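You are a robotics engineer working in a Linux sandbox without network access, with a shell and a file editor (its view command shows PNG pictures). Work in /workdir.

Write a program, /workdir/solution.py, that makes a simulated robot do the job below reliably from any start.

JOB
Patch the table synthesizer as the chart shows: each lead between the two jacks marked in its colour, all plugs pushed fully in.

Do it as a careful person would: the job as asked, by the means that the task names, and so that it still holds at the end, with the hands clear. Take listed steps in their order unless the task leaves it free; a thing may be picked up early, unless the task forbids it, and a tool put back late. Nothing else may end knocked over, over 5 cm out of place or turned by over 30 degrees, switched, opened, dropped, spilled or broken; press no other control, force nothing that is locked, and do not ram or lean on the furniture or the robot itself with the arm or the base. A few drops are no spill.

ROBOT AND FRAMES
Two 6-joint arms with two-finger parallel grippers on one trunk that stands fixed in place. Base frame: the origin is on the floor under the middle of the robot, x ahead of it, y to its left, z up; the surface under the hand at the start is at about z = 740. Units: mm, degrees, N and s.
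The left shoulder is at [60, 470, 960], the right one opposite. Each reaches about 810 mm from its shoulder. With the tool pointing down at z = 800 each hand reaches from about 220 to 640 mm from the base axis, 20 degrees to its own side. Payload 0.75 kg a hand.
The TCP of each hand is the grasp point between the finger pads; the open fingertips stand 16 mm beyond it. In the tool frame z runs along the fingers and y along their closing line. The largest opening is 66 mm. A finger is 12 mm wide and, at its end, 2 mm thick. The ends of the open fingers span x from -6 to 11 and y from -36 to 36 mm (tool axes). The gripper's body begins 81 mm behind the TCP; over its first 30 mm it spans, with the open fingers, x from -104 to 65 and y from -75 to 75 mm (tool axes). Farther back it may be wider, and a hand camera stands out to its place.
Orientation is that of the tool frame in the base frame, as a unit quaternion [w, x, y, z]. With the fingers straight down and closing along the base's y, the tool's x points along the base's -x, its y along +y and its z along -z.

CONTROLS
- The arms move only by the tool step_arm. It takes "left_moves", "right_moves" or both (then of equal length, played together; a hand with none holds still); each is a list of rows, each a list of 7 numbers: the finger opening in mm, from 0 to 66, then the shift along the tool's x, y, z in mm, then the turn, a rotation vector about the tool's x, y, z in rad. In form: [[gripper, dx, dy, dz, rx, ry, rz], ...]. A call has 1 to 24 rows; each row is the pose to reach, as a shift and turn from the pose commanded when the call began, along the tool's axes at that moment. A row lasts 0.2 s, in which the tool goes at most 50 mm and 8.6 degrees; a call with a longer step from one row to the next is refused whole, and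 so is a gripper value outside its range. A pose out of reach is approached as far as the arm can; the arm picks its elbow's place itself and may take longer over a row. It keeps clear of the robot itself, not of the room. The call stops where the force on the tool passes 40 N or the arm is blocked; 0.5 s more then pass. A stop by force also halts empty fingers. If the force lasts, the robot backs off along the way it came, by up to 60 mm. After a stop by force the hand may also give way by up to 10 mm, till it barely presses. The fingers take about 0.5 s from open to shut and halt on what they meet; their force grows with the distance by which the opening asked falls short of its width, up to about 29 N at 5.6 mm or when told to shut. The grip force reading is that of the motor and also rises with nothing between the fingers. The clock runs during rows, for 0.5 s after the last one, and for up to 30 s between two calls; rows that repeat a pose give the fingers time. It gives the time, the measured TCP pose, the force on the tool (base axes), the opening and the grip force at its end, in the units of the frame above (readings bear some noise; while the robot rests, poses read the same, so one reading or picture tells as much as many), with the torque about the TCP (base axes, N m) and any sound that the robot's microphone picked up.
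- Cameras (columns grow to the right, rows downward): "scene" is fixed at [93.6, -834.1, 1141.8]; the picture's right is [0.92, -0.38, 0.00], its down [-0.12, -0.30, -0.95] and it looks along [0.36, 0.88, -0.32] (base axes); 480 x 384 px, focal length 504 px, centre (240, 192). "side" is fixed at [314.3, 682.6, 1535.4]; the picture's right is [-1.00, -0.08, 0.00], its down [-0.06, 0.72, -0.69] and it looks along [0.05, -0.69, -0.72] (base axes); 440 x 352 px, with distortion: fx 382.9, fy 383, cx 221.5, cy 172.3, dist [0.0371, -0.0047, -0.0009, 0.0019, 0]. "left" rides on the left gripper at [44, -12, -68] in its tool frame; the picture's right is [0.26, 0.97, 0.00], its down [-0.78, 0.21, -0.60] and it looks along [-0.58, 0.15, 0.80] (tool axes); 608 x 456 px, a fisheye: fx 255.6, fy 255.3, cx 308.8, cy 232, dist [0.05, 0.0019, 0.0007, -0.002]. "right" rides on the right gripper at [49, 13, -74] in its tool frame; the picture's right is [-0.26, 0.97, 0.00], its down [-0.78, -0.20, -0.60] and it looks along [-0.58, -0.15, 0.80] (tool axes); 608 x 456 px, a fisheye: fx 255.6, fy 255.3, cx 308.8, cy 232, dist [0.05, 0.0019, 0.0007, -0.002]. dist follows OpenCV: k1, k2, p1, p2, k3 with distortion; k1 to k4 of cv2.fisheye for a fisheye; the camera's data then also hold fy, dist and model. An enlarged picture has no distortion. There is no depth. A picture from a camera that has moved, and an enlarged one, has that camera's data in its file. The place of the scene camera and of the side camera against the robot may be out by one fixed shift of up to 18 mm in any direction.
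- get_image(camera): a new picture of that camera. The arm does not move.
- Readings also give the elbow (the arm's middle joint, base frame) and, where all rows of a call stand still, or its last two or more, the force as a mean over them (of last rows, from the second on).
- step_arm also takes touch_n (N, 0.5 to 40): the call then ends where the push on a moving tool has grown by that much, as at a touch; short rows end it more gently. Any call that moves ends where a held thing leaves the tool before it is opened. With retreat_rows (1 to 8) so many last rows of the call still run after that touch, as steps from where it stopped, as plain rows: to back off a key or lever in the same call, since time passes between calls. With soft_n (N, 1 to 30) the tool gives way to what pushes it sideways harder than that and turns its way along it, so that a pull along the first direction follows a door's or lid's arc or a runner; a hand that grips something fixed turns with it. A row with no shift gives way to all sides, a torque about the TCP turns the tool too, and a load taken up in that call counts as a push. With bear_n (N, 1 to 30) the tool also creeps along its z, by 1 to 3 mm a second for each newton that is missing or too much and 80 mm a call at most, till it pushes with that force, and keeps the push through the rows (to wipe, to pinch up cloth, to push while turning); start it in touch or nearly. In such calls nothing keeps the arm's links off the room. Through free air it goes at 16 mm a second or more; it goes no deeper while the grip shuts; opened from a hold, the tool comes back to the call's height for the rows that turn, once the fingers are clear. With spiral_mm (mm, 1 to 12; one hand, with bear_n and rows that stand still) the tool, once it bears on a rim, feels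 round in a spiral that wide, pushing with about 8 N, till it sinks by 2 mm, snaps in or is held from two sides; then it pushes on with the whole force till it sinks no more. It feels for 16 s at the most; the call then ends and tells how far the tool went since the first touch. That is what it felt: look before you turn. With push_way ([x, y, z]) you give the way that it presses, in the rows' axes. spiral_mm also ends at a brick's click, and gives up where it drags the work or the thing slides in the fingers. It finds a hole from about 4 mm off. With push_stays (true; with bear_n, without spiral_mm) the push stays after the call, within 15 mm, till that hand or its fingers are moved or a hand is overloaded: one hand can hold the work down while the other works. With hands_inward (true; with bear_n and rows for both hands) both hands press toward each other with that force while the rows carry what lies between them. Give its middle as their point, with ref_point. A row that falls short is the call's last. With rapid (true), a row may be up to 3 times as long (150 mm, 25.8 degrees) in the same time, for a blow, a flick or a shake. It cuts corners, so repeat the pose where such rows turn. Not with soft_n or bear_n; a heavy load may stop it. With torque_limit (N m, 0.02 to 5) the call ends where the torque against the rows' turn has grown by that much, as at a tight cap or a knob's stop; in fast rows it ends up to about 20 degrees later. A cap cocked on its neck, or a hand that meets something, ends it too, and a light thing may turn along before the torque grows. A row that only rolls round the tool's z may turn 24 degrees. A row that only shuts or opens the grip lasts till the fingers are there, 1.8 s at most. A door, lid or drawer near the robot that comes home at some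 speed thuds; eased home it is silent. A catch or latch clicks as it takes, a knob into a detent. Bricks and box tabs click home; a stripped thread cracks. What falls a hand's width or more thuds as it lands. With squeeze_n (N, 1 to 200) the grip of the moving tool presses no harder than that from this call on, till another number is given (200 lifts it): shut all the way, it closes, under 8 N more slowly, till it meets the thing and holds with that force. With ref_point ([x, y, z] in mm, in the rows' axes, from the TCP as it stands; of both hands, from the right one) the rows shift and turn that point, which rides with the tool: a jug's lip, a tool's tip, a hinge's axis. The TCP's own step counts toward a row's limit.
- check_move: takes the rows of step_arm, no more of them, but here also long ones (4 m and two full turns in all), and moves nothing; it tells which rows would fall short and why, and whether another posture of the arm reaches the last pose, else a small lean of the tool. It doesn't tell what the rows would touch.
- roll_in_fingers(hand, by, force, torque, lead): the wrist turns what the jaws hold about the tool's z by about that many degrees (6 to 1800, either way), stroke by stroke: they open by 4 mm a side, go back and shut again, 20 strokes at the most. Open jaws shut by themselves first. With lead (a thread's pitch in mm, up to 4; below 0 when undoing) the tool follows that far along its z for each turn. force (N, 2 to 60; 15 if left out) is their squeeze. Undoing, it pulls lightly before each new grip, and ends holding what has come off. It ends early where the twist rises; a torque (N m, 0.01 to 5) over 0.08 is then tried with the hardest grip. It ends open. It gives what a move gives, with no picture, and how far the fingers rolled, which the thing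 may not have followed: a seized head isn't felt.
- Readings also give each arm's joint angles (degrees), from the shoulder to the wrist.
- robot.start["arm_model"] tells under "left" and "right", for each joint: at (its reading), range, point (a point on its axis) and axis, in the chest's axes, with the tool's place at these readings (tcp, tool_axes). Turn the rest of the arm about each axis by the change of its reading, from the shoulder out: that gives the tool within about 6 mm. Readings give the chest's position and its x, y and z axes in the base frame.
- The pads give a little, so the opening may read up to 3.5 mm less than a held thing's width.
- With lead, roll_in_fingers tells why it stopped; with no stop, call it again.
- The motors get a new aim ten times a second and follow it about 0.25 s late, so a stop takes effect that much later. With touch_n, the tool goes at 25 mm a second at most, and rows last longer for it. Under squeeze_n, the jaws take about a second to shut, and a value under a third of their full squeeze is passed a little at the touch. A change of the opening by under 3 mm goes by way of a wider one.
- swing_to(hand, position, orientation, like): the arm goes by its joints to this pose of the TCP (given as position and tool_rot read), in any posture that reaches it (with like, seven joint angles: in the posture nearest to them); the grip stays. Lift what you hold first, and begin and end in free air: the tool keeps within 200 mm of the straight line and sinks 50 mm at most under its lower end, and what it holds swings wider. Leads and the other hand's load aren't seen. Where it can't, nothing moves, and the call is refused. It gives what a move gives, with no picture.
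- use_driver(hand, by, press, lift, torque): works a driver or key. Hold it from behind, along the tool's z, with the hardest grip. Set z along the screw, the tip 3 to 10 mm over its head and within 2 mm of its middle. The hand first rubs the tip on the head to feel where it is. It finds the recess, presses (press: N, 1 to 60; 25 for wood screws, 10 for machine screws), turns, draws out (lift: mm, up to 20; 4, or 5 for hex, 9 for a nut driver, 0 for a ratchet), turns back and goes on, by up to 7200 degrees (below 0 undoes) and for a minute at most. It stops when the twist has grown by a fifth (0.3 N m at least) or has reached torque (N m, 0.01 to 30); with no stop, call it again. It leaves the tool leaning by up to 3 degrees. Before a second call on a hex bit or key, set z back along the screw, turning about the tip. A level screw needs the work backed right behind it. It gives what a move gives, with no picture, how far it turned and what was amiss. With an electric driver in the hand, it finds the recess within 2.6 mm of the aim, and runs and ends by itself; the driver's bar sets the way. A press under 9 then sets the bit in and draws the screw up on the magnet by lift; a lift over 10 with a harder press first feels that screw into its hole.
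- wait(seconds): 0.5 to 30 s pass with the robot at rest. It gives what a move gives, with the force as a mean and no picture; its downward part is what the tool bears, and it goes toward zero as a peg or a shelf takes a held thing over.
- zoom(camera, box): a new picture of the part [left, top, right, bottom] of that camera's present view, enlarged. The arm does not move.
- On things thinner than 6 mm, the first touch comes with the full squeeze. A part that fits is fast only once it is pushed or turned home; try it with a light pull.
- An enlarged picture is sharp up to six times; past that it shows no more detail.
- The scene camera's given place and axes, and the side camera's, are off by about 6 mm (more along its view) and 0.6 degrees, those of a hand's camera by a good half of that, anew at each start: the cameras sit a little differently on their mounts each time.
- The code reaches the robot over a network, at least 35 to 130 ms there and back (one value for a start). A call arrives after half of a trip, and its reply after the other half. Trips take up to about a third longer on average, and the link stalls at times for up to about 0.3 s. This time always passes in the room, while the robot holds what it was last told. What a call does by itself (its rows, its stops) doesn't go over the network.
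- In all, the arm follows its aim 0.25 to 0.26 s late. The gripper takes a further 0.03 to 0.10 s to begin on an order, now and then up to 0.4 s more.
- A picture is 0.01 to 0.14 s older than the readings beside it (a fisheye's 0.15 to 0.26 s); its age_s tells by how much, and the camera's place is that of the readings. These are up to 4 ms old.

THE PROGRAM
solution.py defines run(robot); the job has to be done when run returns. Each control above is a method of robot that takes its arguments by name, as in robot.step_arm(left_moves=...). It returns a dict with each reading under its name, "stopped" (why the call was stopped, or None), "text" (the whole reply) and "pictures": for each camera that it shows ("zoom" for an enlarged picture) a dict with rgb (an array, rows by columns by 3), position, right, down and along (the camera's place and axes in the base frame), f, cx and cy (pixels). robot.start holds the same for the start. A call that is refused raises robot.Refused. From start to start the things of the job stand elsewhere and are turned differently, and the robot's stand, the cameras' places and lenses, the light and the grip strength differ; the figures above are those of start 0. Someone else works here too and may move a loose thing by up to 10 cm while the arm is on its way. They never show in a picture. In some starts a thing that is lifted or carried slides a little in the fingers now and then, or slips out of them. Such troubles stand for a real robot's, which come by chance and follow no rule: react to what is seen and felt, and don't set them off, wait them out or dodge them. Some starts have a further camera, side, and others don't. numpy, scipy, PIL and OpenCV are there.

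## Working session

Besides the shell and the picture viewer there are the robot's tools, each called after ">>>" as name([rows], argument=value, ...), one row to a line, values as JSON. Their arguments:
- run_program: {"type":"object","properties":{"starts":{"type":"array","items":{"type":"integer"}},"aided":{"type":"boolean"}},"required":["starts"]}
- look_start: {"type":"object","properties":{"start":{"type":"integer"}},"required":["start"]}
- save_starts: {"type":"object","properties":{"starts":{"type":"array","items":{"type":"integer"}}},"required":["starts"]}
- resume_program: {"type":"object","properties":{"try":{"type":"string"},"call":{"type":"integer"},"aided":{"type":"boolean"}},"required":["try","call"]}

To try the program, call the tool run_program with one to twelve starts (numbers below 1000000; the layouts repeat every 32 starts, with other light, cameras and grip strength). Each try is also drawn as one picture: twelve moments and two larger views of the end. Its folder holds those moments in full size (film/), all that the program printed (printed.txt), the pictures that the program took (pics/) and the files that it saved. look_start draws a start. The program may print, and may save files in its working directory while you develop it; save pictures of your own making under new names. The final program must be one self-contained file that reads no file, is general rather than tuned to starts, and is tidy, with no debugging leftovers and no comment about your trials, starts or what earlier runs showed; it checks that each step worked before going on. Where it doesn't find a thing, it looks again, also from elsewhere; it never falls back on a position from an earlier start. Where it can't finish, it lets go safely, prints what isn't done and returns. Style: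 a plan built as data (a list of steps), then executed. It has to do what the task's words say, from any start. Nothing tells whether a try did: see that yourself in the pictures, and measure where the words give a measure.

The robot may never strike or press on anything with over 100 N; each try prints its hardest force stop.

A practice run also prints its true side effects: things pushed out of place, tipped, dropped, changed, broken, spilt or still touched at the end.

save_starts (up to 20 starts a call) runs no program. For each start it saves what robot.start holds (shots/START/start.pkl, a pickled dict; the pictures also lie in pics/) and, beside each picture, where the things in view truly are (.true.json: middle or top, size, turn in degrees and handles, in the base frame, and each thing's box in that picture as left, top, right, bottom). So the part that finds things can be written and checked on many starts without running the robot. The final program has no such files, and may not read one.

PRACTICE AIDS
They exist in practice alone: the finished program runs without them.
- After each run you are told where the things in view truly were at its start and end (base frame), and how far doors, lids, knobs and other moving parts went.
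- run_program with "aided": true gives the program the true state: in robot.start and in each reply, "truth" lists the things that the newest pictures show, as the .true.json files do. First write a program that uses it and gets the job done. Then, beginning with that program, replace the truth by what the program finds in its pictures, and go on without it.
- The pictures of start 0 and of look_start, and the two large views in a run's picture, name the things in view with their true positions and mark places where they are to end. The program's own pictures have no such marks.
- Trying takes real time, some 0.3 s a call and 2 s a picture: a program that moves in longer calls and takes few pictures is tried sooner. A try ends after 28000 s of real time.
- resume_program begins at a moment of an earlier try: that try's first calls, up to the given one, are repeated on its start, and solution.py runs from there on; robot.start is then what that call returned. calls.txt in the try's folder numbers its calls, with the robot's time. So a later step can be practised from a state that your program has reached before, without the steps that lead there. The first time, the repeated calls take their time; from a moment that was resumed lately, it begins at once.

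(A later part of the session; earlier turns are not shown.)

```bash
cd /workdir; cat src/15_outline.py src/20_panel.py src/30_plug.py src/32_held.py
```

```text
def slopes_of(function, values, steps):
    """How the function's outputs change with each of the values."""
    base = function(values)
    return np.stack([(function(values + step) - base) / step.sum() for step in np.diag(steps)], -1)


def contrast(field, pairs, tolerance):
    """How much higher the field is so many mm inside each outline than outside it. NaN is unseen.

    An outline is made of pairs of pixels: a point on it and one that lies 1 mm outside.
    """
    points, outward = pairs[..., 0, :], (pairs[..., 1, :] - pairs[..., 0, :]) * tolerance
    return np.nan_to_num(sample(field, points - outward) - sample(field, points + outward), nan=0.2).mean(-1)


def find_edges(field, pairs, reach):
    """How far outward of each point (in pixels) the field drops most, and by how much."""
    shape, pairs = pairs.shape[:-2], pairs.reshape(-1, 2, 2)
    outward = pairs[:, 1] - pairs[:, 0]
    step = np.maximum(0.5, norm(outward) * reach / 10)[:, None]
    places = np.arange(-15, 16)
    profile = sample(field, pairs[:, :1] + unit(outward)[:, None] * (step * places)[..., None])
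    drop = np.nan_to_num(profile[:, :-6] + profile[:, 1:-5] + profile[:, 2:-4]
                         - profile[:, 4:-2] - profile[:, 5:-1] - profile[:, 6:]) / 3
    offsets, rows = step * places[3:-3], np.arange(len(pairs))
    nearness = np.exp(-0.7 * (offsets / (1 + reach * norm(outward)[:, None])) ** 2)
    best = 1 + np.argmax((drop * nearness)[:, 1:-1], 1)
    before, top, after = drop[rows, best - 1], drop[rows, best], drop[rows, best + 1]
    vertex = np.clip(0.5 * (after - before) / np.maximum(2 * top - before - after, 1e-4), -1, 1)
    return (offsets[rows, best] + vertex * step[:, 0]).reshape(shape), top.reshape(shape)


def fit_outline(outline, field, starts, spread, reaches):
    """From each start, fits values so that outline(values) lies on the field's edges."""
    information, values = np.diag(1 / np.square(spread)), starts
    for reach in reaches:
        pairs = outline(values)
        outward = pairs[..., 1, :] - pairs[..., 0, :]
        offsets, drops = find_edges(field, pairs, reach)
        slopes = slopes_of(lambda v: np.sum(outline(v)[..., 0, :] * unit(outward), -1), values, np.multiply(spread, 1e-3))
        weights = np.clip(3 * drops - 0.4, 0, 1) / (0.5 + (norm(outward) * reach / 5) ** 2 + offsets ** 2)
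        weighted = np.swapaxes(slopes * weights[..., None], -1, -2)
        pull = weighted @ offsets[..., None] + information @ (starts - values)[..., None]
        values = values + np.linalg.solve(information + weighted @ slopes, pull)[..., 0]
    return values


# ---------------------------------------------------------------- the synthesizer
# All work is done in the panel's frame: the origin is the middle of the jack field on the
# panel's face, x points to the knobs, y to the left and z up.

COLUMNS, ROWS = 6, 4
JACKS = np.array([[(1.5 - row) * 32, (2.5 - column) * 56, 0.0]
                  for column in range(COLUMNS) for row in range(ROWS)])
KNOBS = JACKS[::ROWS] + [39, 0, 0]
TABLE, FRONT, BACK, FLANK = -55.5, -71.0, 124.0, 180.0
# The case and its two cheeks, each by two opposite corners.
CASE = np.array([[[FRONT, -FLANK, -999], [BACK, FLANK, 0]]]
                + [[[FRONT - 3.5, y, -999], [BACK + 3.5, y + 12, 3]] for y in (-FLANK, FLANK - 12)])


def ground_under(points):
    x, y = points[..., 0], points[..., 1]
    return np.where((x > FRONT) & (x < BACK) & (np.abs(y) < FLANK), 0, TABLE)


def outside(points, box):
    """How far each point lies outside a box given by two opposite corners."""
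    beyond = np.maximum(box[0] - points, points - box[1])
    return norm(np.maximum(beyond, 0)) + np.minimum(beyond.max(-1), 0)


def ring_template(step, radii, shades, blur):
    n = int(radii[-1] / step)
    r = np.hypot(*np.mgrid[-4 * n - 1.5:4 * n + 2, -4 * n - 1.5:4 * n + 2]) * step / 4
    fine = np.float32(np.r_[shades, shades[-1]][np.searchsorted(radii, r)])
    return cv2.GaussianBlur(cv2.resize(fine, None, fx=0.25, fy=0.25, interpolation=cv2.INTER_AREA), (0, 0), blur / step)


def find_rings(view, margin, step):
    """Bearings and match scores of all that looks like a jack's printed ring near the panel."""
    grid = level_grid((-57 - margin, 57 + margin), (-149 - margin, 149 + margin), 0, step)
    grey = cv2.cvtColor(view.rgb, cv2.COLOR_RGB2GRAY).astype(np.float32)
    pixels = view.project(grid)
    flat = sample(cv2.GaussianBlur(grey, (0, 0), 0.7), pixels)
    flat[::2, ::2] += 4  # keeps blank areas from matching by chance
    template = ring_template(step, (2, 3.9, 6.3, 8), (0.5, 0.7, 0, 1), 0.5)
    score = cv2.matchTemplate(flat, template, cv2.TM_CCOEFF_NORMED)
    cells, scores = peaks(score, 0.55, int(9 / step))
    points = grid[0, 0] + np.c_[(cells + len(template) // 2) * step, np.zeros(len(cells))]
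    whole = view.shows(view.project(points[:, None] + [7 * heading(a) for a in range(0, 360, 60)])).all(1)
    return unit(view.pose.inverse()(points[whole])), scores[whole]


def bearing_model(camera, points):
    """Bearings of the points from the camera, and how they change as the camera is nudged."""
    offsets = points - camera.p
    rays = unit(offsets)
    across = (np.eye(3) - rays[:, :, None] * rays[:, None]) / norm(offsets)[:, None, None]
    return rays @ camera.R, camera.R.T @ np.concatenate([-across, skew(rays)], 2)


def fit_camera(camera, guess, information, points, bearings, noise, rounds):
    """The camera pose that best explains the bearings, its covariance and its squared misfit."""
    for _ in range(rounds):
        expected, slopes = bearing_model(camera, points)
        misfit = (bearings - expected) / noise
        weights = 1 / (1 + norm(misfit) ** 2 / 9)
        rows = slopes.reshape(-1, 6) / noise
        weighted = rows.T * np.repeat(weights, 3)
        covariance = np.linalg.inv(information + weighted @ rows)
        camera = camera.nudged(covariance @ (weighted @ misfit.ravel() + information @ camera.twist_to(guess)))
    off = camera.twist_to(guess)
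    misfit = norm(bearings - bearing_model(camera, points)[0]) / noise
    return camera, covariance, off @ information @ off + np.sum(np.minimum(misfit ** 2, 25))


def match_lattice(points, bearings, scores, guess, covariance, noise=0.004):
    """Pairs seen marks with lattice points, growing from single pairs outward.

    Gives the best camera pose, its pairs (point, mark) and its lead over the next best reading.
    """
    information = np.linalg.inv(covariance)

    def gates(camera, spread):
        expected, slopes = bearing_model(camera, points)
        spreads = slopes @ spread @ np.swapaxes(slopes, 1, 2) + noise ** 2 * np.eye(3)
        offs = bearings[None] - expected[:, None]
        spreads = spreads + 0.01 * expected[:, :, None] * expected[:, None]
        return np.sum(offs @ np.linalg.inv(spreads) * offs, -1), np.log(np.linalg.det(spreads))

    first = gates(guess, covariance)[0]
    readings, tried = [(0.0, guess, [])], set()
    for mark in np.argsort(-scores * (first.min(0) < 20))[:3]:
        for point in np.nonzero(first[:, mark] < 20)[0]:
            if (point, mark) in tried:
                continue
            pairs, camera = [(point, mark)], guess
            while True:
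                used, marks = np.transpose(pairs)
                camera, spread, misfit = fit_camera(camera, guess, information, points[used], bearings[marks],
                                                    noise * (4 if len(pairs) == 1 else 1), 4 if len(pairs) < 4 else 2)
                distance, size = gates(camera, spread)
                distance[used] = distance[:, marks] = np.inf
                cost = np.where(distance < 16, distance + size[:, None] - 15 * scores, np.inf)
                if not np.isfinite(cost.min()):
                    break
                pairs.append(np.unravel_index(np.argmin(cost), cost.shape))
            tried.update(pairs)
            readings.append((np.sum(24 * scores[marks] - 8) - misfit, camera, pairs))
    readings.sort(key=lambda reading: -reading[0])
    worth, camera, pairs = readings[0]
    rivals = [other[0] for other in readings[1:] if len(set(other[2]) & set(pairs)) <= len(pairs) // 2]
    return camera, pairs, worth - max(rivals + [0])


def locate_camera(view, covariance, jacks):
    """Corrects view.pose by those of these jacks that the picture shows; gives the new covariance or None."""
    guess, information = view.pose, np.linalg.inv(covariance)
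    doubt = np.sqrt(covariance[0, 0] + covariance[1, 1] + guess.p[2] ** 2 * (covariance[3, 3] + covariance[4, 4]))
    bearings, scores = find_rings(view, min(10 + 3 * doubt, 220), 0.8)
    needed = 1 if doubt < 4 else 3 if doubt < 30 else 6
    if len(scores) < needed:
        return None
    camera, pairs, lead = match_lattice(jacks if doubt < 30 else JACKS, bearings, scores, guess, covariance)
    if len(pairs) < needed or lead < 5:
        return None
    view.pose = camera
    bearings, scores = find_rings(view, 2, 0.5)
    gaps = norm(view.on_level(view.project(camera(bearings)), 0)[:, None] - jacks)
    scores = scores * (gaps.min(1) < 2.5)
    good = scores > np.clip(np.sort(np.r_[0, 0, 0, 0, scores])[-4] - 0.01, 0, 0.7)
    if good.sum() < min(needed, 2):
        return None
    view.pose, covariance, _ = fit_camera(camera, guess, information, jacks[gaps.argmin(1)[good]], bearings[good], 0.001, 8)
    return covariance


# ---------------------------------------------------------------- the plugs

# For each colour: the range of its hue in degrees, and the saturations at which it begins and is full.
PALETTE = {"red": (-8, 9, 0.15, 0.5), "orange": (16, 34, 0.35, 0.62), "yellow": (43, 75, 0.1, 0.4),
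           "green": (105, 160, 0.12, 0.42), "blue": (200, 238, 0.2, 0.52), "purple": (255, 295, 0.1, 0.38),
           "pink": (305, 345, 0.05, 0.2)}
COLOURS = [*PALETTE, "black"]
BODY, RADIUS, PIN, TAIL = 13.0, 6.0, 27.0, 23.0  # from the body's middle to its ends, side, tip and tail


def balanced_hsv(rgb):
    """Hue, saturation and value after the picture's greys have been made neutral."""
    some = rgb[::4, ::4].reshape(-1, 3).astype(np.float32) + 1
    greys = some[(some.max(1) > 70) & (some.max(1) < 250) & (some.min(1) > 0.7 * some.max(1))]
    cast = np.median(greys / greys.mean(1, keepdims=True), 0) if len(greys) > 300 else 1
    return cv2.cvtColor(cv2.GaussianBlur(np.float32(rgb / cast / 255), (0, 0), 0.7), cv2.COLOR_RGB2HSV)


def colour_fields(view, hidden, colours=COLOURS, darkness=0.4):
    """For each colour, how much each pixel looks like a lead of it, from 0 to 1. NaN is unseen.

    A black lead is taken to be darker than its backdrop by at least the part `darkness`.
    """
    def square(pixels):
        return np.ones((int(pixels) // 2 * 2 + 3,) * 2)

    hue, saturation, value = np.moveaxis(balanced_hsv(view.rgb), -1, 0)
    chroma, scale, fields = saturation * value, view.focal[0] / (view.pose.p[2] - TABLE), {}
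    for colour in colours:
        if colour == "black":
            backdrop = np.where(hidden | (chroma > 0.2), np.median(value[~hidden]), value)
            backdrop = cv2.morphologyEx(backdrop, cv2.MORPH_OPEN, square(4 * scale))
            backdrop = cv2.morphologyEx(backdrop, cv2.MORPH_CLOSE, square(32 * scale))
            dark = np.maximum(1 - value / (backdrop + 1e-3), 0) * np.clip((0.05 + 0.25 * value - chroma) / 0.03, 0, 1) * ~hidden
            dark = cv2.morphologyEx(cv2.morphologyEx(dark, cv2.MORPH_OPEN, square(scale)), cv2.MORPH_CLOSE, square(4 * scale))
            darkest = cv2.dilate(cv2.blur(dark, square(4 * scale).shape), square(14 * scale))
            field = np.clip((dark / np.clip(darkest, darkness, 0.7) - 0.55) / 0.25, 0, 1)
        else:
            low, high, faint, full = PALETTE[colour]
            off = np.abs((hue - (low + high) / 2 + 180) % 360 - 180) - (high - low) / 2
            field = np.clip(1 - off / 6, 0, 1) * np.clip((np.minimum(saturation, chroma / 0.12) - faint) / (full - faint), 0, 1)
            strongest = cv2.dilate(chroma * (field > 0.5), square(view.focal[0] / 60))
            field = np.minimum(1.5 * field, 1) * np.clip(chroma / np.maximum(0.75 * strongest, 0.05), 0, 1)
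        fields[colour] = np.where(hidden, np.float32("nan"), field)
    return fields


def crossings(fields):
    """The pairs of colours (lower, upper) of leads that lie across each other: the upper cuts the lower in pieces."""
    shadows = cv2.dilate(np.uint8(np.any([fields[colour] > 0.5 for colour in PALETTE], 0)), np.ones((17, 17)))
    pieces = {}
    for colour, field in fields.items():
        labels = cv2.connectedComponents(cv2.erode(np.uint8(field > 0.8), np.ones((2, 2))))[1]
        areas = np.bincount(labels.ravel(), 1 - 1.3 * (colour == "black") * shadows.ravel())
        pieces[colour] = labels * (areas[labels] > 60)
    halos = {colour: cv2.dilate(np.uint8(labels > 0), np.ones((9, 9))) for colour, labels in pieces.items()}
    cuts = {(a, b): len(np.unique(pieces[a][halos[b] * pieces[a] > 0])) for a in fields for b in fields}
    return {(a, b) for a, b in cuts if cuts[a, b] > cuts[b, a]}


def turned_outline(view, middle, axis, sides, rims):
    """The outline of a turned part, as pairs of pixels: a point on it and one 1 mm outside.

    Sides are (place along the axis, radius); rims also tell which way they face and at what angles to sample.
    """
    middle, axis = middle[..., None, :], unit(axis)[..., None, :]
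    sight = middle - view.pose.p
    side = unit(np.cross(axis, sight))
    across, forward = np.cross(side, axis), np.cross(unit(sight), side)
    along, radii = np.transpose(sides)[..., None]
    points = [middle + axis * along + side * radii * sign for sign in (1, -1)]
    normals = [side * sign + 0 * along for sign in (1, -1)]
    for place, radius, facing, degrees in rims:
        cos, sin = np.cos(np.radians(degrees))[:, None], np.sin(np.radians(degrees))[:, None]
        slant = np.sum(unit(sight + axis * place) * axis, -1, keepdims=True)
        points.append(middle + axis * place + radius * (side * cos - across * sin * facing * np.sign(slant)))
        normals.append(unit(side * cos * np.abs(slant) + forward * sin * facing))
    points, normals = np.concatenate(points, -2), np.concatenate(normals, -2)
    return view.project(np.stack([points, points + normals], -2))


def coloured_outline(view, middle, axis):
    sides = [(a, RADIUS) for a in np.linspace(-11, 11, 7)] + [(-16, 3.6), (-19, 3.15), (-22, 2.75), (-26, 2), (-29, 2)]
    rims = [(BODY, RADIUS, 1, (20, 32, 45, 58, 122, 135, 148, 160)), (-12.3, RADIUS, -1, (20, 30, 40, 140, 150, 160))]
    return turned_outline(view, middle, axis, sides, rims)


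def fine_outline(view, middle, axis):
    """The outline of a plug so near that its pin and the steps of its body show."""
    sides = ([(a, 1.75) for a in np.linspace(17, 24.5, 7)] + [(26, 1.3)] + [(a, RADIUS) for a in np.linspace(-11, 12, 10)]
             + [(a, 5.82 + 0.14 * a) for a in np.linspace(-22, -16, 5)])
    rims = [(PIN, 0.9, 1, (50, 75, 105, 130)), (BODY, RADIUS, 1, (20, 30, 40, 50, 60, 120, 130, 140, 150, 160)),
            (-12.3, RADIUS, -1, (15, 25, 35, 45, 135, 145, 155, 165)), (-TAIL, 2.6, -1, (25, 155))]
    return turned_outline(view, middle, axis, sides, rims)


class Plug:
    """A plug's place: the middle of its body and the direction of its pin."""

    def __init__(self, middle, axis, support=0.0):
        self.middle, self.axis, self.support = np.array(middle, float), unit(axis), support

    def at(self, along):
        return self.middle + np.multiply.outer(along, self.axis)


def standing_in(view, field, jack, heights):
    """How well the field shows a plug standing in this jack, for each of these heights above home."""
    middles = JACKS[jack] + np.outer(heights + BODY, UP)
    return contrast(np.nan_to_num(field), coloured_outline(view, middles, 0 * middles - UP), 0.5)


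def height_of(middles, axes):
    """How far the lowest points of plugs lie above the table or the panel."""
    ends = middles[..., None, :] + np.array([[-BODY], [BODY], [PIN]]) * axes[..., None, :]
    radii = np.array([RADIUS, RADIUS, 1]) * np.hypot(axes[..., :1], axes[..., 1:2])
    return np.min(ends[..., 2] - radii - ground_under(ends), -1)


def unrest(middles, axes):
    """How unlikely it is that plugs rest like this: sunk in, afloat or with the pin raised."""
    return 0.06 * np.tanh(np.abs(height_of(middles, axes)) / 20) + 0.2 * np.maximum(axes[..., 2], 0) ** 2


def plug_of(values):
    """The middle and the axis of plugs given as x, y, z, bearing and dip."""
    bearing, dip = values[..., 3], values[..., 4]
    return values[..., :3], np.stack([np.cos(bearing) * np.cos(dip), np.sin(bearing) * np.cos(dip), -np.sin(dip)], -1)


def spot_plugs(view, field, plausible):
    """The thick spots of the field at plausible places, the likeliest first: score, place and guesses at a plug."""
    thickness = cv2.distanceTransform(np.uint8(np.nan_to_num(field) > 0.5), cv2.DIST_L2, 5)
    cells, radii = peaks(cv2.GaussianBlur(thickness, (0, 0), 1), 1.8, 7)
    spots = view.on_level(cells[:, ::-1], RADIUS)
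    spots = np.where(ground_under(spots)[:, None] < 0, view.on_level(cells[:, ::-1], TABLE + RADIUS), spots)
    sizes = (radii + 0.5) * norm(spots - view.pose.p) / view.focal[0]
    dips, bearings, along = np.meshgrid((0, 0.4, 0.8, 1.2), np.arange(24) * np.pi / 12, (-7, 0, 7), indexing="ij")
    found = []
    for index in np.argsort(np.abs(sizes - 6.5)):
        spot, sight = spots[index], spots[index] - view.pose.p
        if not (3.8 < sizes[index] < 15 and plausible(spot)) or any(norm(spot - other[1]) < 8 for other in found):
            continue
        guesses = np.stack(np.broadcast_arrays(*spot, bearings, dips), -1)
        guesses[..., :3] += along[..., None] * plug_of(guesses)[1] + 18 * dips[..., None] * sight / sight[2]
        guesses = guesses.reshape(4, 72, 5)
        scores = contrast(field, coloured_outline(view, *plug_of(guesses)), 2.5)
        ahead = np.cos(guesses[..., 3] - guesses[0, np.argmax(scores.max(0)), 3]) > 0
        best = [guesses[range(4), np.argmax(scores + 9 * half, 1)] for half in (ahead, ~ahead)]
        found.append((scores.max(), spot, np.concatenate(best)))
        if len(found) == 25:
            break
    return sorted((find for find in found if find[0] > 0.38), key=lambda find: -find[0])


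def find_plugs(view, field, plausible):
    """The loose plugs that the field of an enlarged picture shows, the surest first."""
    def outline(values):
        return coloured_outline(view, *plug_of(values))

    starts = [guesses for _, _, guesses in spot_plugs(view, field, plausible)[:5]]
    if not starts:
        return []
    values = fit_outline(outline, field, np.concatenate(starts), [20, 20, 20, 0.4, 0.25], (5, 4, 3, 2, 1.5, 1, 0.7, 0.5))
    supports = contrast(field, outline(values), 0.35) - unrest(*plug_of(values))
    plugs = []
    for index in np.argsort(-supports):
        middle, axis = plug_of(values[index])
        sight, height = middle - view.pose.p, height_of(middle, axis)
        if norm(sight) > 170 and abs(height) < 0.06 * -sight[2]:  # from afar the ground tells the distance better
            middle = middle - sight * height / sight[2]
        apart = [norm(np.cross(plug.at([-8, 0, 8]) - middle, unit(sight))).min() > 8 for plug in plugs]
        if supports[index] > 0.4 and all(apart):
            plugs.append(Plug(middle, axis, supports[index]))
    return plugs


def sharpness(view, pairs, tolerance):
    """How clearly the picture has an edge within so many mm of each outline, from 0 to 1."""
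    points, outward = pairs[..., 0, :], (pairs[..., 1, :] - pairs[..., 0, :]) * tolerance
    image = cv2.GaussianBlur(np.sqrt(np.float32(view.rgb) / 255), (0, 0), 0.7 * np.median(norm(outward[0])))
    change = norm(sample(image, points + outward) - sample(image, points - outward))
    return np.mean(change / (change + 0.1), -1)


def slant_of(held):
    return np.degrees(np.arctan2(held.axis[0], held.axis[2]))


def find_held_plug(view, mount, expected, doubt):
    """The plug between the fingers, in tool axes, if it lies within about `doubt` degrees of the one expected."""
    view = copy.copy(view)
    view.pose = mount
    slant = np.radians(slant_of(expected))
    off, _, along = (expected.middle - HINGE) @ about_y(slant)
    mean = np.array([along, off, 0, slant, 0])
    spread = np.array([min(0.3 * doubt, 5), min(0.2 * doubt, 2), 0.4, np.radians(doubt), 0.02])

    def unpack(values):
        along, off, aside, angle, wobble = np.moveaxis(values, -1, 0)
        sin, cos = np.sin(angle), np.cos(angle)
        middle = HINGE + np.stack([along * sin + off * cos, aside, along * cos - off * sin], -1)
        return middle, np.stack([sin, wobble, cos], -1)

    def score(guesses, tolerance):
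        oddness = norm((guesses - mean) / spread) ** 2
        return sharpness(view, fine_outline(view, *unpack(guesses)), tolerance) - 0.002 * oddness

    values, support = evolve(score, scatter(mean, spread, 3000), np.geomspace(0.6, 0.1, 11), 500)
    return Plug(*unpack(values), support)
```

```bash
cd /workdir; cat src/60_bench.py src/35_chart.py; cat dev/dbg.py dev/f4.py dev/mk.sh dev/sum.sh dev/lg.sh dev/show.py dev/load.py dev/t_replay.py dev/wat.py
```

```text
# ---------------------------------------------------------------- choosing poses

SLANT = 40  # the angle between the fingers and a plug that is ready to go in
SLANTS = (25, 50)  # the range of that angle that will do
BEHIND = 4  # how far the middle of a held plug is to lie behind the hinge
AJAR = 21  # the opening with which the fingers go round a plug
OVERHEAD = 150  # above the loops of the seated leads
CARRYING = 120  # the height at which a plug is carried over the panel
HANGING = 270  # the height at which a lead hangs free of the table
SPAN = 225  # how far from a cheek a plug can sit while the other one stays on the table


def held_at(slant):
    axis = np.array([np.sin(np.radians(slant)), 0, np.cos(np.radians(slant))])
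    return Plug(HINGE - BEHIND * axis, axis)


def upright(held, facing, point):
    """The tool's pose that stands the held plug upright with its tip at this point."""
    axes = tool_axes(facing, slant_of(held))
    return placed(turn(np.cross(axes @ held.axis, -UP)) @ axes, point, held.at(PIN))


def seated_in(jack):
    return Plug(JACKS[jack] + BODY * UP, -UP)


def cheapest(options):
    """Of (cost, choice) pairs, the one of least cost; (inf, None) where none will do."""
    return min([(np.inf, None), *options], key=lambda option: option[0])


class Bench:
    """What stands where, and which poses of a hand keep clear of it."""

    def __init__(self):
        self.chart = CHART_STAND
        self.seated = {}  # jack: colour
        self.loose = {}  # colour: plugs, as last seen
        self.veer = 0  # degrees by which to change the usual approach to a jack

    def crowding(self, hand, poses, gap, but=None):
        """How badly the hand would be hemmed in at each of these poses."""
        balls = hand_balls(gap, hand.mount)
        points = np.array([pose(balls[:, :3]) for pose in poses])
        margins = balls[:, 3] + np.clip((8 - balls[:, 2]) / 5, -2, 8)
        clearance = np.min([points[..., 2] - TABLE, outside(self.chart.inverse()(points), CHART_BOX),
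                            *(outside(points, box) for box in CASE)], 0)
        cost = np.max(np.maximum(margins - clearance, 0), 1) ** 2
        rods = [(knob, UP, 5, 11, 0.5) for knob in KNOBS]
        rods += [(plug.at(-9), plug.axis, 18, RADIUS, 0.15) for plugs in self.loose.values() for plug in plugs
                 if but is None or norm(plug.middle - but.middle) > 9]
        rods += [(JACKS[jack], UP, *shape) for jack in self.seated if but is None or norm(seated_in(jack).middle - but.middle) > 9
                 for shape in ((23, RADIUS + 1, 0.5), (36, 3, 0.1), (65, 6, 0.005))]
        for foot, way, length, radius, weight in rods:
            if norm(foot - points[:, 0]).min() < 150:
                offsets = points - foot
                distance = norm(offsets - np.clip(offsets @ way, 0, length)[..., None] * way) - radius
                cost += weight * np.max(np.maximum(np.maximum(margins, 3) - distance, 0), 1) ** 2
        return cost

    def best_of(self, hand, options, gap, but=None):
        """Of (cost, pose, choice) triples, the cost and choice of the best one within reach."""
        options = [(cost + hand.strain(pose), pose, choice) for cost, pose, choice in options]
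        options = [option for option in options if np.isfinite(option[0])]
        crowding = self.crowding(hand, [option[1] for option in options], gap, but) if options else []
        return cheapest((cost + more, choice) for (cost, _, choice), more in zip(options, crowding))

    @staticmethod
    def roughly(hand, point, facing, lean, on_tool=GRIP):
        """An easy pose that brings a point of the tool to this point, turned about as asked; None if there is none."""
        options = [((turned ** 2 + 2 * leaned ** 2 + 2 * sway ** 2) / 300,
                    placed(tool_axes(facing + turned, lean + leaned, sway), np.array(point, float), on_tool))
                   for turned in (-50, -20, 0, 20, 50) for leaned in (-24, -12, 0, 12, 24, 40) for sway in (-24, -12, 0, 12, 24)]
        return cheapest((cost + hand.strain(pose), pose) for cost, pose in options)[1]

    def grasp(self, hand, plug):
        """The cost and the pose of the best grip on a plug, with its pin on the camera's side."""
        tips = np.array([(x, y, 16) for x in (-1.5, 8.2) for y in (-8, 8)])
        options = []
        for tilt in range(0, 66, 8):
            for way in np.linspace(0, 360, 1 + tilt // 2, endpoint=False):
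                fingers = heading(way) * np.sin(np.radians(tilt)) - UP * np.cos(np.radians(tilt))
                slant, across = angle_between(fingers, plug.axis), unit(np.cross(fingers, plug.axis))
                if not SLANT - 6 < slant < (115 if tilt < 50 else SLANTS[1]):
                    continue
                axes = np.column_stack([np.cross(across, fingers), across, fingers])
                roll = abs(hand.angles_for(Pose(axes, plug.middle))[5] - hand.angles[5])
                for skewed, aside in ((0, 0), (0, -2.5), (0, 2.5), (-0.17, 0), (0.17, 0)):
                    pose = placed(axes @ about_z(skewed), plug.middle + aside * across, held_at(slant).middle)
                    ground = min(ground_under(plug.middle), plug.middle[2] - RADIUS)
                    back = max(ground + 0.5 - pose(tips)[:, 2].min(), 0) / -fingers[2]
                    cost = (tilt / 22) ** 2 + back ** 2 + abs(aside) / 6 + 10 * abs(skewed) + 2.5 * (slant > SLANT + 6)
                    pose = pose.shifted(-back * fingers)
                    if back < 3.5:
                        options.append((cost + roll / 2, pose, pose))
        return self.best_of(hand, options, AJAR, plug)

    def facing(self, hand, held, jack, anchor=None):
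        """The cost and the facing with which the hand best seats the held plug in this jack."""
        def cost(facing):
            behind = 0 if anchor is None else max(angle_between(heading(facing), JACKS[anchor] - JACKS[jack]) - 100, 0)
            return ((facing + (15 + self.veer) * hand.side) / 50) ** 2 + (behind / 50) ** 2

        bottom = JACKS[jack] - (PIN - BODY) * UP
        return self.best_of(hand, [(cost(facing), upright(held, facing, bottom), facing)
                                   for facing in range(-120, 121, 6)], AJAR - 3, seated_in(jack))

    def ledge(self, hand, anchor):
        """The best place on the synthesizer's edge for turning the held plug, and the facing there."""
        places = [([FRONT, y, 0], 0) for y in range(-126, 127, 14)]
        places += [([x, FLANK * hand.side, CASE[1, 1, 2]], -90 * hand.side) for x in range(-48, 113, 16)]
        options = []
        for edge, facing in places:
            cost = norm(hand.pose.p - edge) / 30
            cost += sum(3 * (norm(JACKS[jack] - edge - 25 * heading(facing)) < 20) for jack in self.seated)
            if anchor is not None:
                cost += max(norm(JACKS[anchor] - edge) - 180, 0) / 8
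            pose = placed(tool_axes(facing, 20), edge - 14 * heading(facing) - 25 * UP)
            options.append((cost, pose, (np.array(edge), facing)))
        return self.best_of(hand, options, 12)[1]

    def resting_place(self, hand, anchor):
        """A pose in which the hand can lay the held plug on the table."""
        places = [(0, [x, (FLANK + 60) * hand.side, TABLE + 25]) for x in (0, 50)]
        places += [(15, [FRONT - 35, y, TABLE + 25]) for y in range(-150, 151, 50)]
        options = []
        for cost, place in places:
            if anchor is not None:
                cost += abs(norm(JACKS[anchor] - place) - 170) / 8
            pose = placed(tool_axes(0, 10), place)
            options.append((cost, pose, pose))
        return self.best_of(hand, options, AJAR)[1]

# ---------------------------------------------------------------- the chart
# It is an enlarged drawing of the panel and leans on a stand behind the synthesizer.

CHART_MARKS = 1.16 * np.r_[JACKS, KNOBS]
CHART_STAND = Pose(turn([0, -np.pi / 3, 0]), [315, 0, 51])
CHART_BOX = np.array([[-125, -220, -120], [170, 220, 4]])
# Each ink's red, green and blue as parts of the paper's.
INKS = {"red": (0.85, 0.27, 0.26), "orange": (1.1, 0.59, 0.2), "yellow": (1.06, 0.92, 0.16), "green": (0.26, 0.7, 0.37),
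        "blue": (0.24, 0.42, 0.88), "purple": (0.54, 0.33, 0.8), "pink": (1.08, 0.68, 0.9), "black": (0.23, 0.22, 0.24)}


def find_discs(view, stand):
    """Bearings and roundness of all marks that would be round on a chart standing about there."""
    grid = stand(level_grid((-220, 220), (-360, 360), 0, 1))
    ink = cv2.GaussianBlur(sample(view.rgb.min(2), view.project(grid)), (0, 0), 0.6)
    paper = cv2.dilate(ink, np.ones((27, 27)))
    discs = np.zeros((0, 3))
    for level in (0.6, 0.75):
        for outline in cv2.findContours(np.uint8(ink < level * paper), cv2.RETR_LIST, cv2.CHAIN_APPROX_NONE)[0]:
            area = -cv2.contourArea(outline, True)
            middle, reach = cv2.minEnclosingCircle(outline)
            if max(80, 0.65 * np.pi * reach ** 2) < area < 500 and np.all(norm(discs[:, :2] - middle) > 9):
                discs = np.r_[discs, [[*outline[:, 0].mean(0), area / (np.pi * reach ** 2)]]]
    return unit(view.pose.inverse()(stand((discs - [360, 220, 0])[:, [1, 0, 2]] * [1, 1, 0]))), discs[:, 2]


def locate_chart(view, stand):
    """The pose of the chart if it is found near this one."""
    bearings, roundness = find_discs(view, stand)
    if len(bearings) < 12:
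        return None
    guess = stand.inverse() @ view.pose
    spread = np.array([60, 80, 4, 0.01, 0.03, 0.25])
    slopes = spread * slopes_of(lambda twist: guess.twist_to(stand.nudged(twist).inverse() @ view.pose),
                                np.zeros(6), spread * 1e-3)
    camera, pairs, lead = match_lattice(CHART_MARKS, bearings, roundness, guess,
                                        slopes @ slopes.T + np.diag(np.repeat([25, 0.04], 3) ** 2))
    return view.pose @ camera.inverse() if len(pairs) >= 14 and lead > 10 else None


def ink_misfits(view, chart, hidden):
    """For each jack, how unlike each colour its mark is, and last how unlike an empty ring. NaN is unseen."""
    def shades(radius):
        circle = np.array([radius * heading(a) for a in range(0, 360, 20)])
        return np.median(sample(view.rgb, view.project(chart(CHART_MARKS[:len(JACKS), None] + circle))), 1) / 255

    middle, paper = shades(3), np.maximum(shades(11), shades(13))
    rim = np.min([shades(radius).mean(1) for radius in (5, 6, 7)], 0)
    glare = np.where(paper.min(1, keepdims=True) > 0.96, np.linspace(1, 2.6, 12), np.linspace(0.9, 1.25, 12))
    expected = np.minimum(paper[:, None, None] * glare[:, None, :, None] * np.array(list(INKS.values()))[:, None], 1)
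    ringed = np.clip(1.5 * (middle.mean(1) - rim) / paper.mean(1) - 0.06, 0, 0.3)
    misfits = np.c_[norm(expected - middle[:, None, None]).min(2) / paper.mean(1, keepdims=True) + ringed[:, None], 0.6 - 2 * ringed]
    pixels = view.project(chart(CHART_MARKS[:len(JACKS)]))
    return np.where((view.shows(pixels, 10) & (sample(np.uint8(hidden), pixels) == 0))[:, None], misfits, np.nan)


def patches_from(misfits):
    """The two jacks of each colour that suit these misfits best; None unless the reading is clear."""
    kinds = np.minimum(np.arange(len(JACKS)) // 2, len(INKS))
    jacks, slots = linear_sum_assignment(misfits[:, kinds])
    if np.any(misfits[jacks, kinds[slots]] > np.minimum(misfits.min(1) + 0.05, 0.4)):
        return None
    return {colour: tuple(jacks[kinds[slots] == kind]) for kind, colour in enumerate(INKS)}



# ---------------- development helpers
import pickle, time, sys, traceback
np.set_printoptions(precision=2,suppress=True,linewidth=200)
SNAPS=[];LOG=open('log.txt','w');T0=time.time();STATE={'clock':0,'n':0}
def log(*a): print('[%d %.1f %d]'%(STATE['n'],STATE['clock'],time.time()-T0),*a,file=LOG,flush=True)
class Spy:
    def __init__(s,r): s._r=r;s.start=r.start;s.Refused=r.Refused;STATE['robot']=s
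    def __getattr__(s,k):
        def f(**kw):
            r=getattr(s._r,k)(**kw);STATE['n']+=1;STATE['clock']=r.get('clock',STATE['clock'])
            if 'truth' in r: STATE['truth']=r['truth']
            ex=[l for l in r['text'].split('\n') if not l.startswith(('clock','left_','right_','chest','left joints','right joints'))]
            if ex and k not in('zoom','get_image'): log('   TEXT',' | '.join(ex))
            return r
        return f
_move=Hand.move
def move(s,*g,**kw):
    ok=_move(s,*g,**kw);e=g[-1].twist_to(s.pose) if g else np.zeros(6)
    log(s.name[0],'move',s.pose(GRIP).round(1),'err',e[:3].round(1),np.degrees(e[3:]).round(1),'F',s.reply[s.name+'_wrist_force'],'gap',s.gap,s.reply[s.name+'_finger_force'],'strain %.1f'%s.strain(s.pose),kw or '')
    return ok
Hand.move=move
_pic=Hand.picture
def picture(s,*a,**kw):
    v=_pic(s,*a,**kw);v.n=STATE['n'];v.hand=s.name;v.gap=s.gap;v.tool=s.pose;v.mount=s.mount;v.tag=STATE.get('tag');v.by=sys._getframe(1).f_code.co_name;SNAPS.append(v);return v
Hand.picture=picture
_tb=Hand.take_bearings
def take_bearings(s,v,j,sh):
    g=v.pose;ok=_tb(s,v,j,sh);e=g.twist_to(v.pose);st=s.calibration.state
    log(s.name[0],'bearings',ok,e[:3].round(1),np.degrees(e[3:]),sh,'panel',st[:3].round(1),np.degrees(st[3]).round(2));return ok
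Hand.take_bearings=take_bearings
def watch(cal,X,size,cam='scene'):
    r=STATE['robot'];v=View(r.start['pictures'][cam]);X=cal.panel(cal.state)(X);u=v.project(X);h=size/2*v.focal[0]/norm(X-v.pose.p)
    H,W=v.rgb.shape[:2]
    try: r.zoom(camera=cam,box=[int(x) for x in (max(0,u[0]-h*1.25),max(0,u[1]-h),min(W,u[0]+h*1.25),min(H,u[1]+h))])
    except r.Refused as e: log('refused',e)
def dump():
    def plain(x): return (x.R,x.p) if isinstance(x,Pose) else x
    pickle.dump([{k:plain(x) for k,x in v.__dict__.items() if k not in('hsv','fields')} for v in SNAPS],open('snaps.pkl','wb'))
def fmt(x):
    if isinstance(x,Plug): return 'Plug(%s %s th%.0f s%.2f)'%(x.middle.round(1),x.axis,slant_of(x),x.support)
    if isinstance(x,Hand): return x.name[0]
    if isinstance(x,Pose): return 'Pose(%s z%s)'%(x.p.round(),x.R[:,2])
    if isinstance(x,(list,tuple)): return '['+', '.join(map(fmt,x))+']'
    if isinstance(x,float): return '%.1f'%x
    return str(x)
def trace(cls,*names,enter=False):
    for n in names:
        def w(f,n=n):
            def g(s,*a,**k):
                if enter: log('>>',n,fmt(a))
                t=time.process_time();r=f(s,*a,**k);log('<<',n,fmt(a),'->',fmt(r),'cpu %.2f'%(time.process_time()-t));return r
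            return g
        setattr(cls,n,w(getattr(cls,n)))
trace(Job,'plug_in','search','pick','turn_plug','seat','hand_over','pull_out','hang_out','recover','find_panel','inspect',enter=True)
trace(Job,'plugs_near','held_plug','ease_in','heights_of_plugs','order','sight');trace(Bench,'grasp','ledge');trace(Hand,'find_fingertips')
def dump():
    def plain(x): return (x.R,x.p) if isinstance(x,Pose) else x
    with open('snaps.pkl','ab') as f:
        for v in SNAPS:
            d={k:plain(x) for k,x in v.__dict__.items()};d['rgb']=cv2.imencode('.jpg',v.rgb,[1,97,cv2.IMWRITE_JPEG_SAMPLING_FACTOR,cv2.IMWRITE_JPEG_SAMPLING_FACTOR_444])[1];pickle.dump(d,f)
    SNAPS.clear()

CALLS=open('calls.pkl','wb')
_play=Hand.play
def play(s,aims,options):
    q0=s.angles;ok=_play(s,aims,options)
    pickle.dump(dict(n=STATE['n'],hand=s.name,q0=q0,q=s.angles,aims=np.array([s.linkage.joints(a) for a in aims]),options=options,opening=s.opening,tag=STATE.get('tag'),by=sys._getframe(3).f_code.co_name,
        reply={k:v for k,v in s.reply.items() if k not in('pictures','truth')}),CALLS);CALLS.flush();return ok
Hand.play=play

def wrap(n,before=None,after=None):
    f=getattr(Job,n)
    def g(s,*a,**k):
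        if before: before(s,*a)
        r=f(s,*a,**k)
        if after: after(s,*a)
        return r
    g.__name__=n;setattr(Job,n,g)
def _w(s,*a):
    if WATCH: watch(s.calibration,[0,0,0],520)
    dump()
wrap('plug_in',lambda s,c:STATE.update(tag=c),_w);wrap('recover',_w);wrap('inspect',lambda s:STATE.update(tag='inspect'),_w)
wrap('order',lambda s:log(s.whereabouts,s.sureness,s.crossings))
import builtins
def print(*a,**k):
    builtins.print(*([] if k else [STATE['n']]),*a,**k)
    if not k and '-' in a: log('SETBACK',*a)
_run=run
def run(robot):
    try: _run(Spy(robot))
    except Exception: log(traceback.format_exc());print('EXC')
    dump()
WATCH=1
TIME_LIMIT=1100
#!/bin/sh
cd /workdir; cat src/[0-8]*.py dev/dbg.py "$@" > solution.py && python3 -m py_compile solution.py
#!/bin/sh
# sum.sh run from to : compact story
W=200 sh lg.sh $1 ${2:-0} ${3:-9999} '<< search|>> seat|>> hand_over|>> pull_out|>> turn_plug|>> hang|SETBACK|<< ease_in|<< seat|>> find_panel' | sed 's/<< search \[\([a-z]*\)\] -> /@\1 /; s/ th[-0-9]* s\(0\...\|1.00\))\]$/ \1/; s/Plug(//; s/>> seat \[\(.\), .*th\([-0-9]*\).*), \([0-9]*\)\]/seat\3\1 th\2/; s/>> hand_over.*/RELAY/; s/>> pull_out \[\(.\), \([0-9]*\).*/pull\2\1/; s/[0-9]* >> turn_plug.*/turn/; s/[0-9]* >> hang.*/hang/; s/[0-9]* << ease_in.*-> \(.\).*/\1/; s/[0-9]* << seat.*/OK/; s/>> find_panel.*/FINDPANEL/; s/\([0-9][0-9]\)\.[0-9]*/\1/g' | tr '\n' ' ' | sed 's/ \([0-9]* @\)/\n\1/g'; echo
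#!/bin/sh
# lg.sh run from to [grep]
awk -v a=$2 -v b=$3 '{n=substr($1,2)+0; if(n>=a&&n<=b||substr($1,1,1)!="[")print}' /workdir/runs/$1/log.txt | sed 's/ lag \[[^]]*\]//; s/  */ /g; s/\[ /[/g; s/ \]/]/g; s/np.float64//; s/ cpu .*//; s/^\[\([0-9]*\) [^]]*\]/\1/' | grep -Ev "TEXT stops so far: [0-9]*(, the hardest at [0-9]* N)?$" | grep -E "${4:-.}" | cut -c1-${W:-170}
# show.py run n1 n2 ... : pictures with overlays
from load import *
from t_find import draw
def render(v):
    im=np.ascontiguousarray(v.rgb[...,::-1])
    for J in JACKS:
        q=v.project(J+np.array([6.3*heading(a) for a in range(0,360,45)]+[[0,0,0]]))
        if not v.fisheye:
            for u in q: cv2.circle(im,tuple(int(round(x)) for x in u),1,(0,255,0),-1)
        else: cv2.circle(im,tuple(int(round(x)) for x in q[-1]),1,(0,255,0),-1)
    if v.by=='held_plug':
        p=find_held_plug(v,v.mount,42,12);w=copy.copy(v);w.pose=v.mount
        for q in fine_outline(w,p.middle,p.axis)[:,0]: cv2.circle(im,tuple(int(round(x)) for x in q),1,(255,255,0),-1)
        t=v.tool(p.at(PIN));cv2.drawMarker(im,tuple(int(x) for x in v.project(t*[1,1,0])),(255,0,255),0,8)
        cv2.putText(im,'tip %s th%.0f s%.2f'%(t.round(1),slant_of(p),p.support),(5,40),0,.6,(0,255,255),2)
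    if v.by=='plugs_near' and v.tag:
        f=colour_fields(v,finger_mask(v,v.tool,v.gap),[v.tag])[v.tag]
        for p in find_plugs(v,f,lambda s:True): draw(im,v,p)
    return im
if __name__=='__main__':
    ims=[];labs=[];run=None
    for a in sys.argv[1:]:
        if 'start' in a: run=a;continue
        lo,hi=(list(map(int,a.split('-')))*2)[:2] if '-' in a else (int(a),)*2
        for v in snaps(run,lambda d:lo<=d['n']<=hi): ims.append(render(v));labs.append('%s %d %s %s'%(run[4:],v.n,v.by,v.tag))
    c=2 if len(ims)<=4 else 3 if len(ims)<=9 else 4
    mont(ims,'/workdir/view/a.png',c,{2:1,3:.75,4:.6}[c],labs)
import glob,sys,pickle,json,time,os
sys.path.insert(0,'/workdir/dev')
from mont import mont
for _f in sorted(glob.glob('/workdir/src/[0-8]*.py')): exec(compile(open(_f).read(),_f,'exec'))
np.set_printoptions(precision=2,suppress=True,linewidth=200)
def snaps(run,want=lambda d:True):
    out=[];ds=[]
    with open(glob.glob(f'/workdir/runs/{run}')[0]+'/snaps.pkl','rb') as f:
        while True:
            try: d=pickle.load(f)
            except EOFError: break
            ds+=d if isinstance(d,list) else [d]
    for d in ds:
        if not want(d): continue
        v=View.__new__(View);v.__dict__={k:Pose(*x) if k in('pose','told','tool','mount') else x for k,x in d.items()};out.append(v)
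        if v.rgb.ndim<3: v.rgb=cv2.imdecode(v.rgb,1)
    return out
from load import *
import re
run=sys.argv[1];s=int(run.split('start')[1]);log=open(f'../runs/{run}/log.txt').read()
class R: start=pickle.load(open(f'/workdir/shots/{s}/start.pkl','rb'))
job=Job(R);H={h.name:h for h in job.hands}
ns={int(m[1]) for m in re.finditer(r'^\[(\d+) [^\n]*bearings',log,re.M)}
ev=[(int(m[1]),int(m[2]),1) for m in re.finditer(r'^\[(\d+) [^\n]*<< seat .*, (\d+)\] ->',log,re.M)]+[(int(m[1]),int(m[2]),0) for m in re.finditer(r'^\[(\d+) [^\n]*<< pull_out \[., (\d+)',log,re.M)]
ev.sort();used=[];_a=Calibration.allow_shift
def a(s,d): used.append(d);_a(s,d)
Calibration.allow_shift=a
errs=[];p0=None
for v in snaps(run,lambda d:d['n'] in ns or d['by']=='find_fingertips'):
    h=H[v.hand];h.gap=v.gap
    while ev and ev[0][0]<v.n:
        _,j,k=ev.pop(0)
        if k: job.bench.seated[j]='x'
        else: job.bench.seated.pop(j,None)
    if v.fisheye: h.angles=h.linkage.joints(v.told@h.told_mount.inverse())
    v.pose=h.pose@h.mount
    if v.by=='find_fingertips': h.picture=lambda *a:v;h.find_fingertips();continue
    g=v.pose;used.clear();t=time.time();ok=job.take_bearings(h,v);e=g.twist_to(v.pose)
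    st=job.calibration.state
    if v.n>36 and ok and len(used)==1: errs.append(e)
    if not ok or len(used)>1 or norm(e[:2])>1.5 and v.n>36: print(v.n,v.hand[0],v.by,ok,used,e[:3].round(1),np.degrees(e[3:]).round(1),'panel',st[:3].round(1),np.degrees(st[3]).round(2),'%.1fs'%(time.time()-t))
print('rms',np.sqrt(np.mean(np.square(errs),0))*[1,1,1,57,57,57],len(errs),'panel',st[:3].round(1),np.degrees(st[3]).round(2))
# wat.py run [n...] : debug scene zooms (last one if no n)
import sys,glob,json,numpy as np
from mont import mont
fs=[];args=sys.argv[1:]
def scene(run):
    out=[]
    for f in sorted(glob.glob(f'/workdir/runs/{run}/pics/*zoom*.json'),key=lambda f:int(f.split('/')[-1].split('_')[0])):
        p=json.load(open(f))['position']
        if np.linalg.norm(np.subtract(p,json.load(open(f'/workdir/runs/{run}/pics/000_scene.json'))['position']))<5: out.append(f[:-4]+'png')
    return out
for i,a in enumerate(args):
    if 'start' in a:
        S=scene(a)
        if i+1==len(args) or 'start' in args[i+1]: fs.append(S[-1])
    elif a=='all': fs+=S
    else: fs.append(S[int(a)])
c=2 if len(fs)<=4 else 3 if len(fs)<=9 else 4
mont(fs,'/workdir/view/a.png',c,{2:1.4,3:1,4:.85}[c])
```

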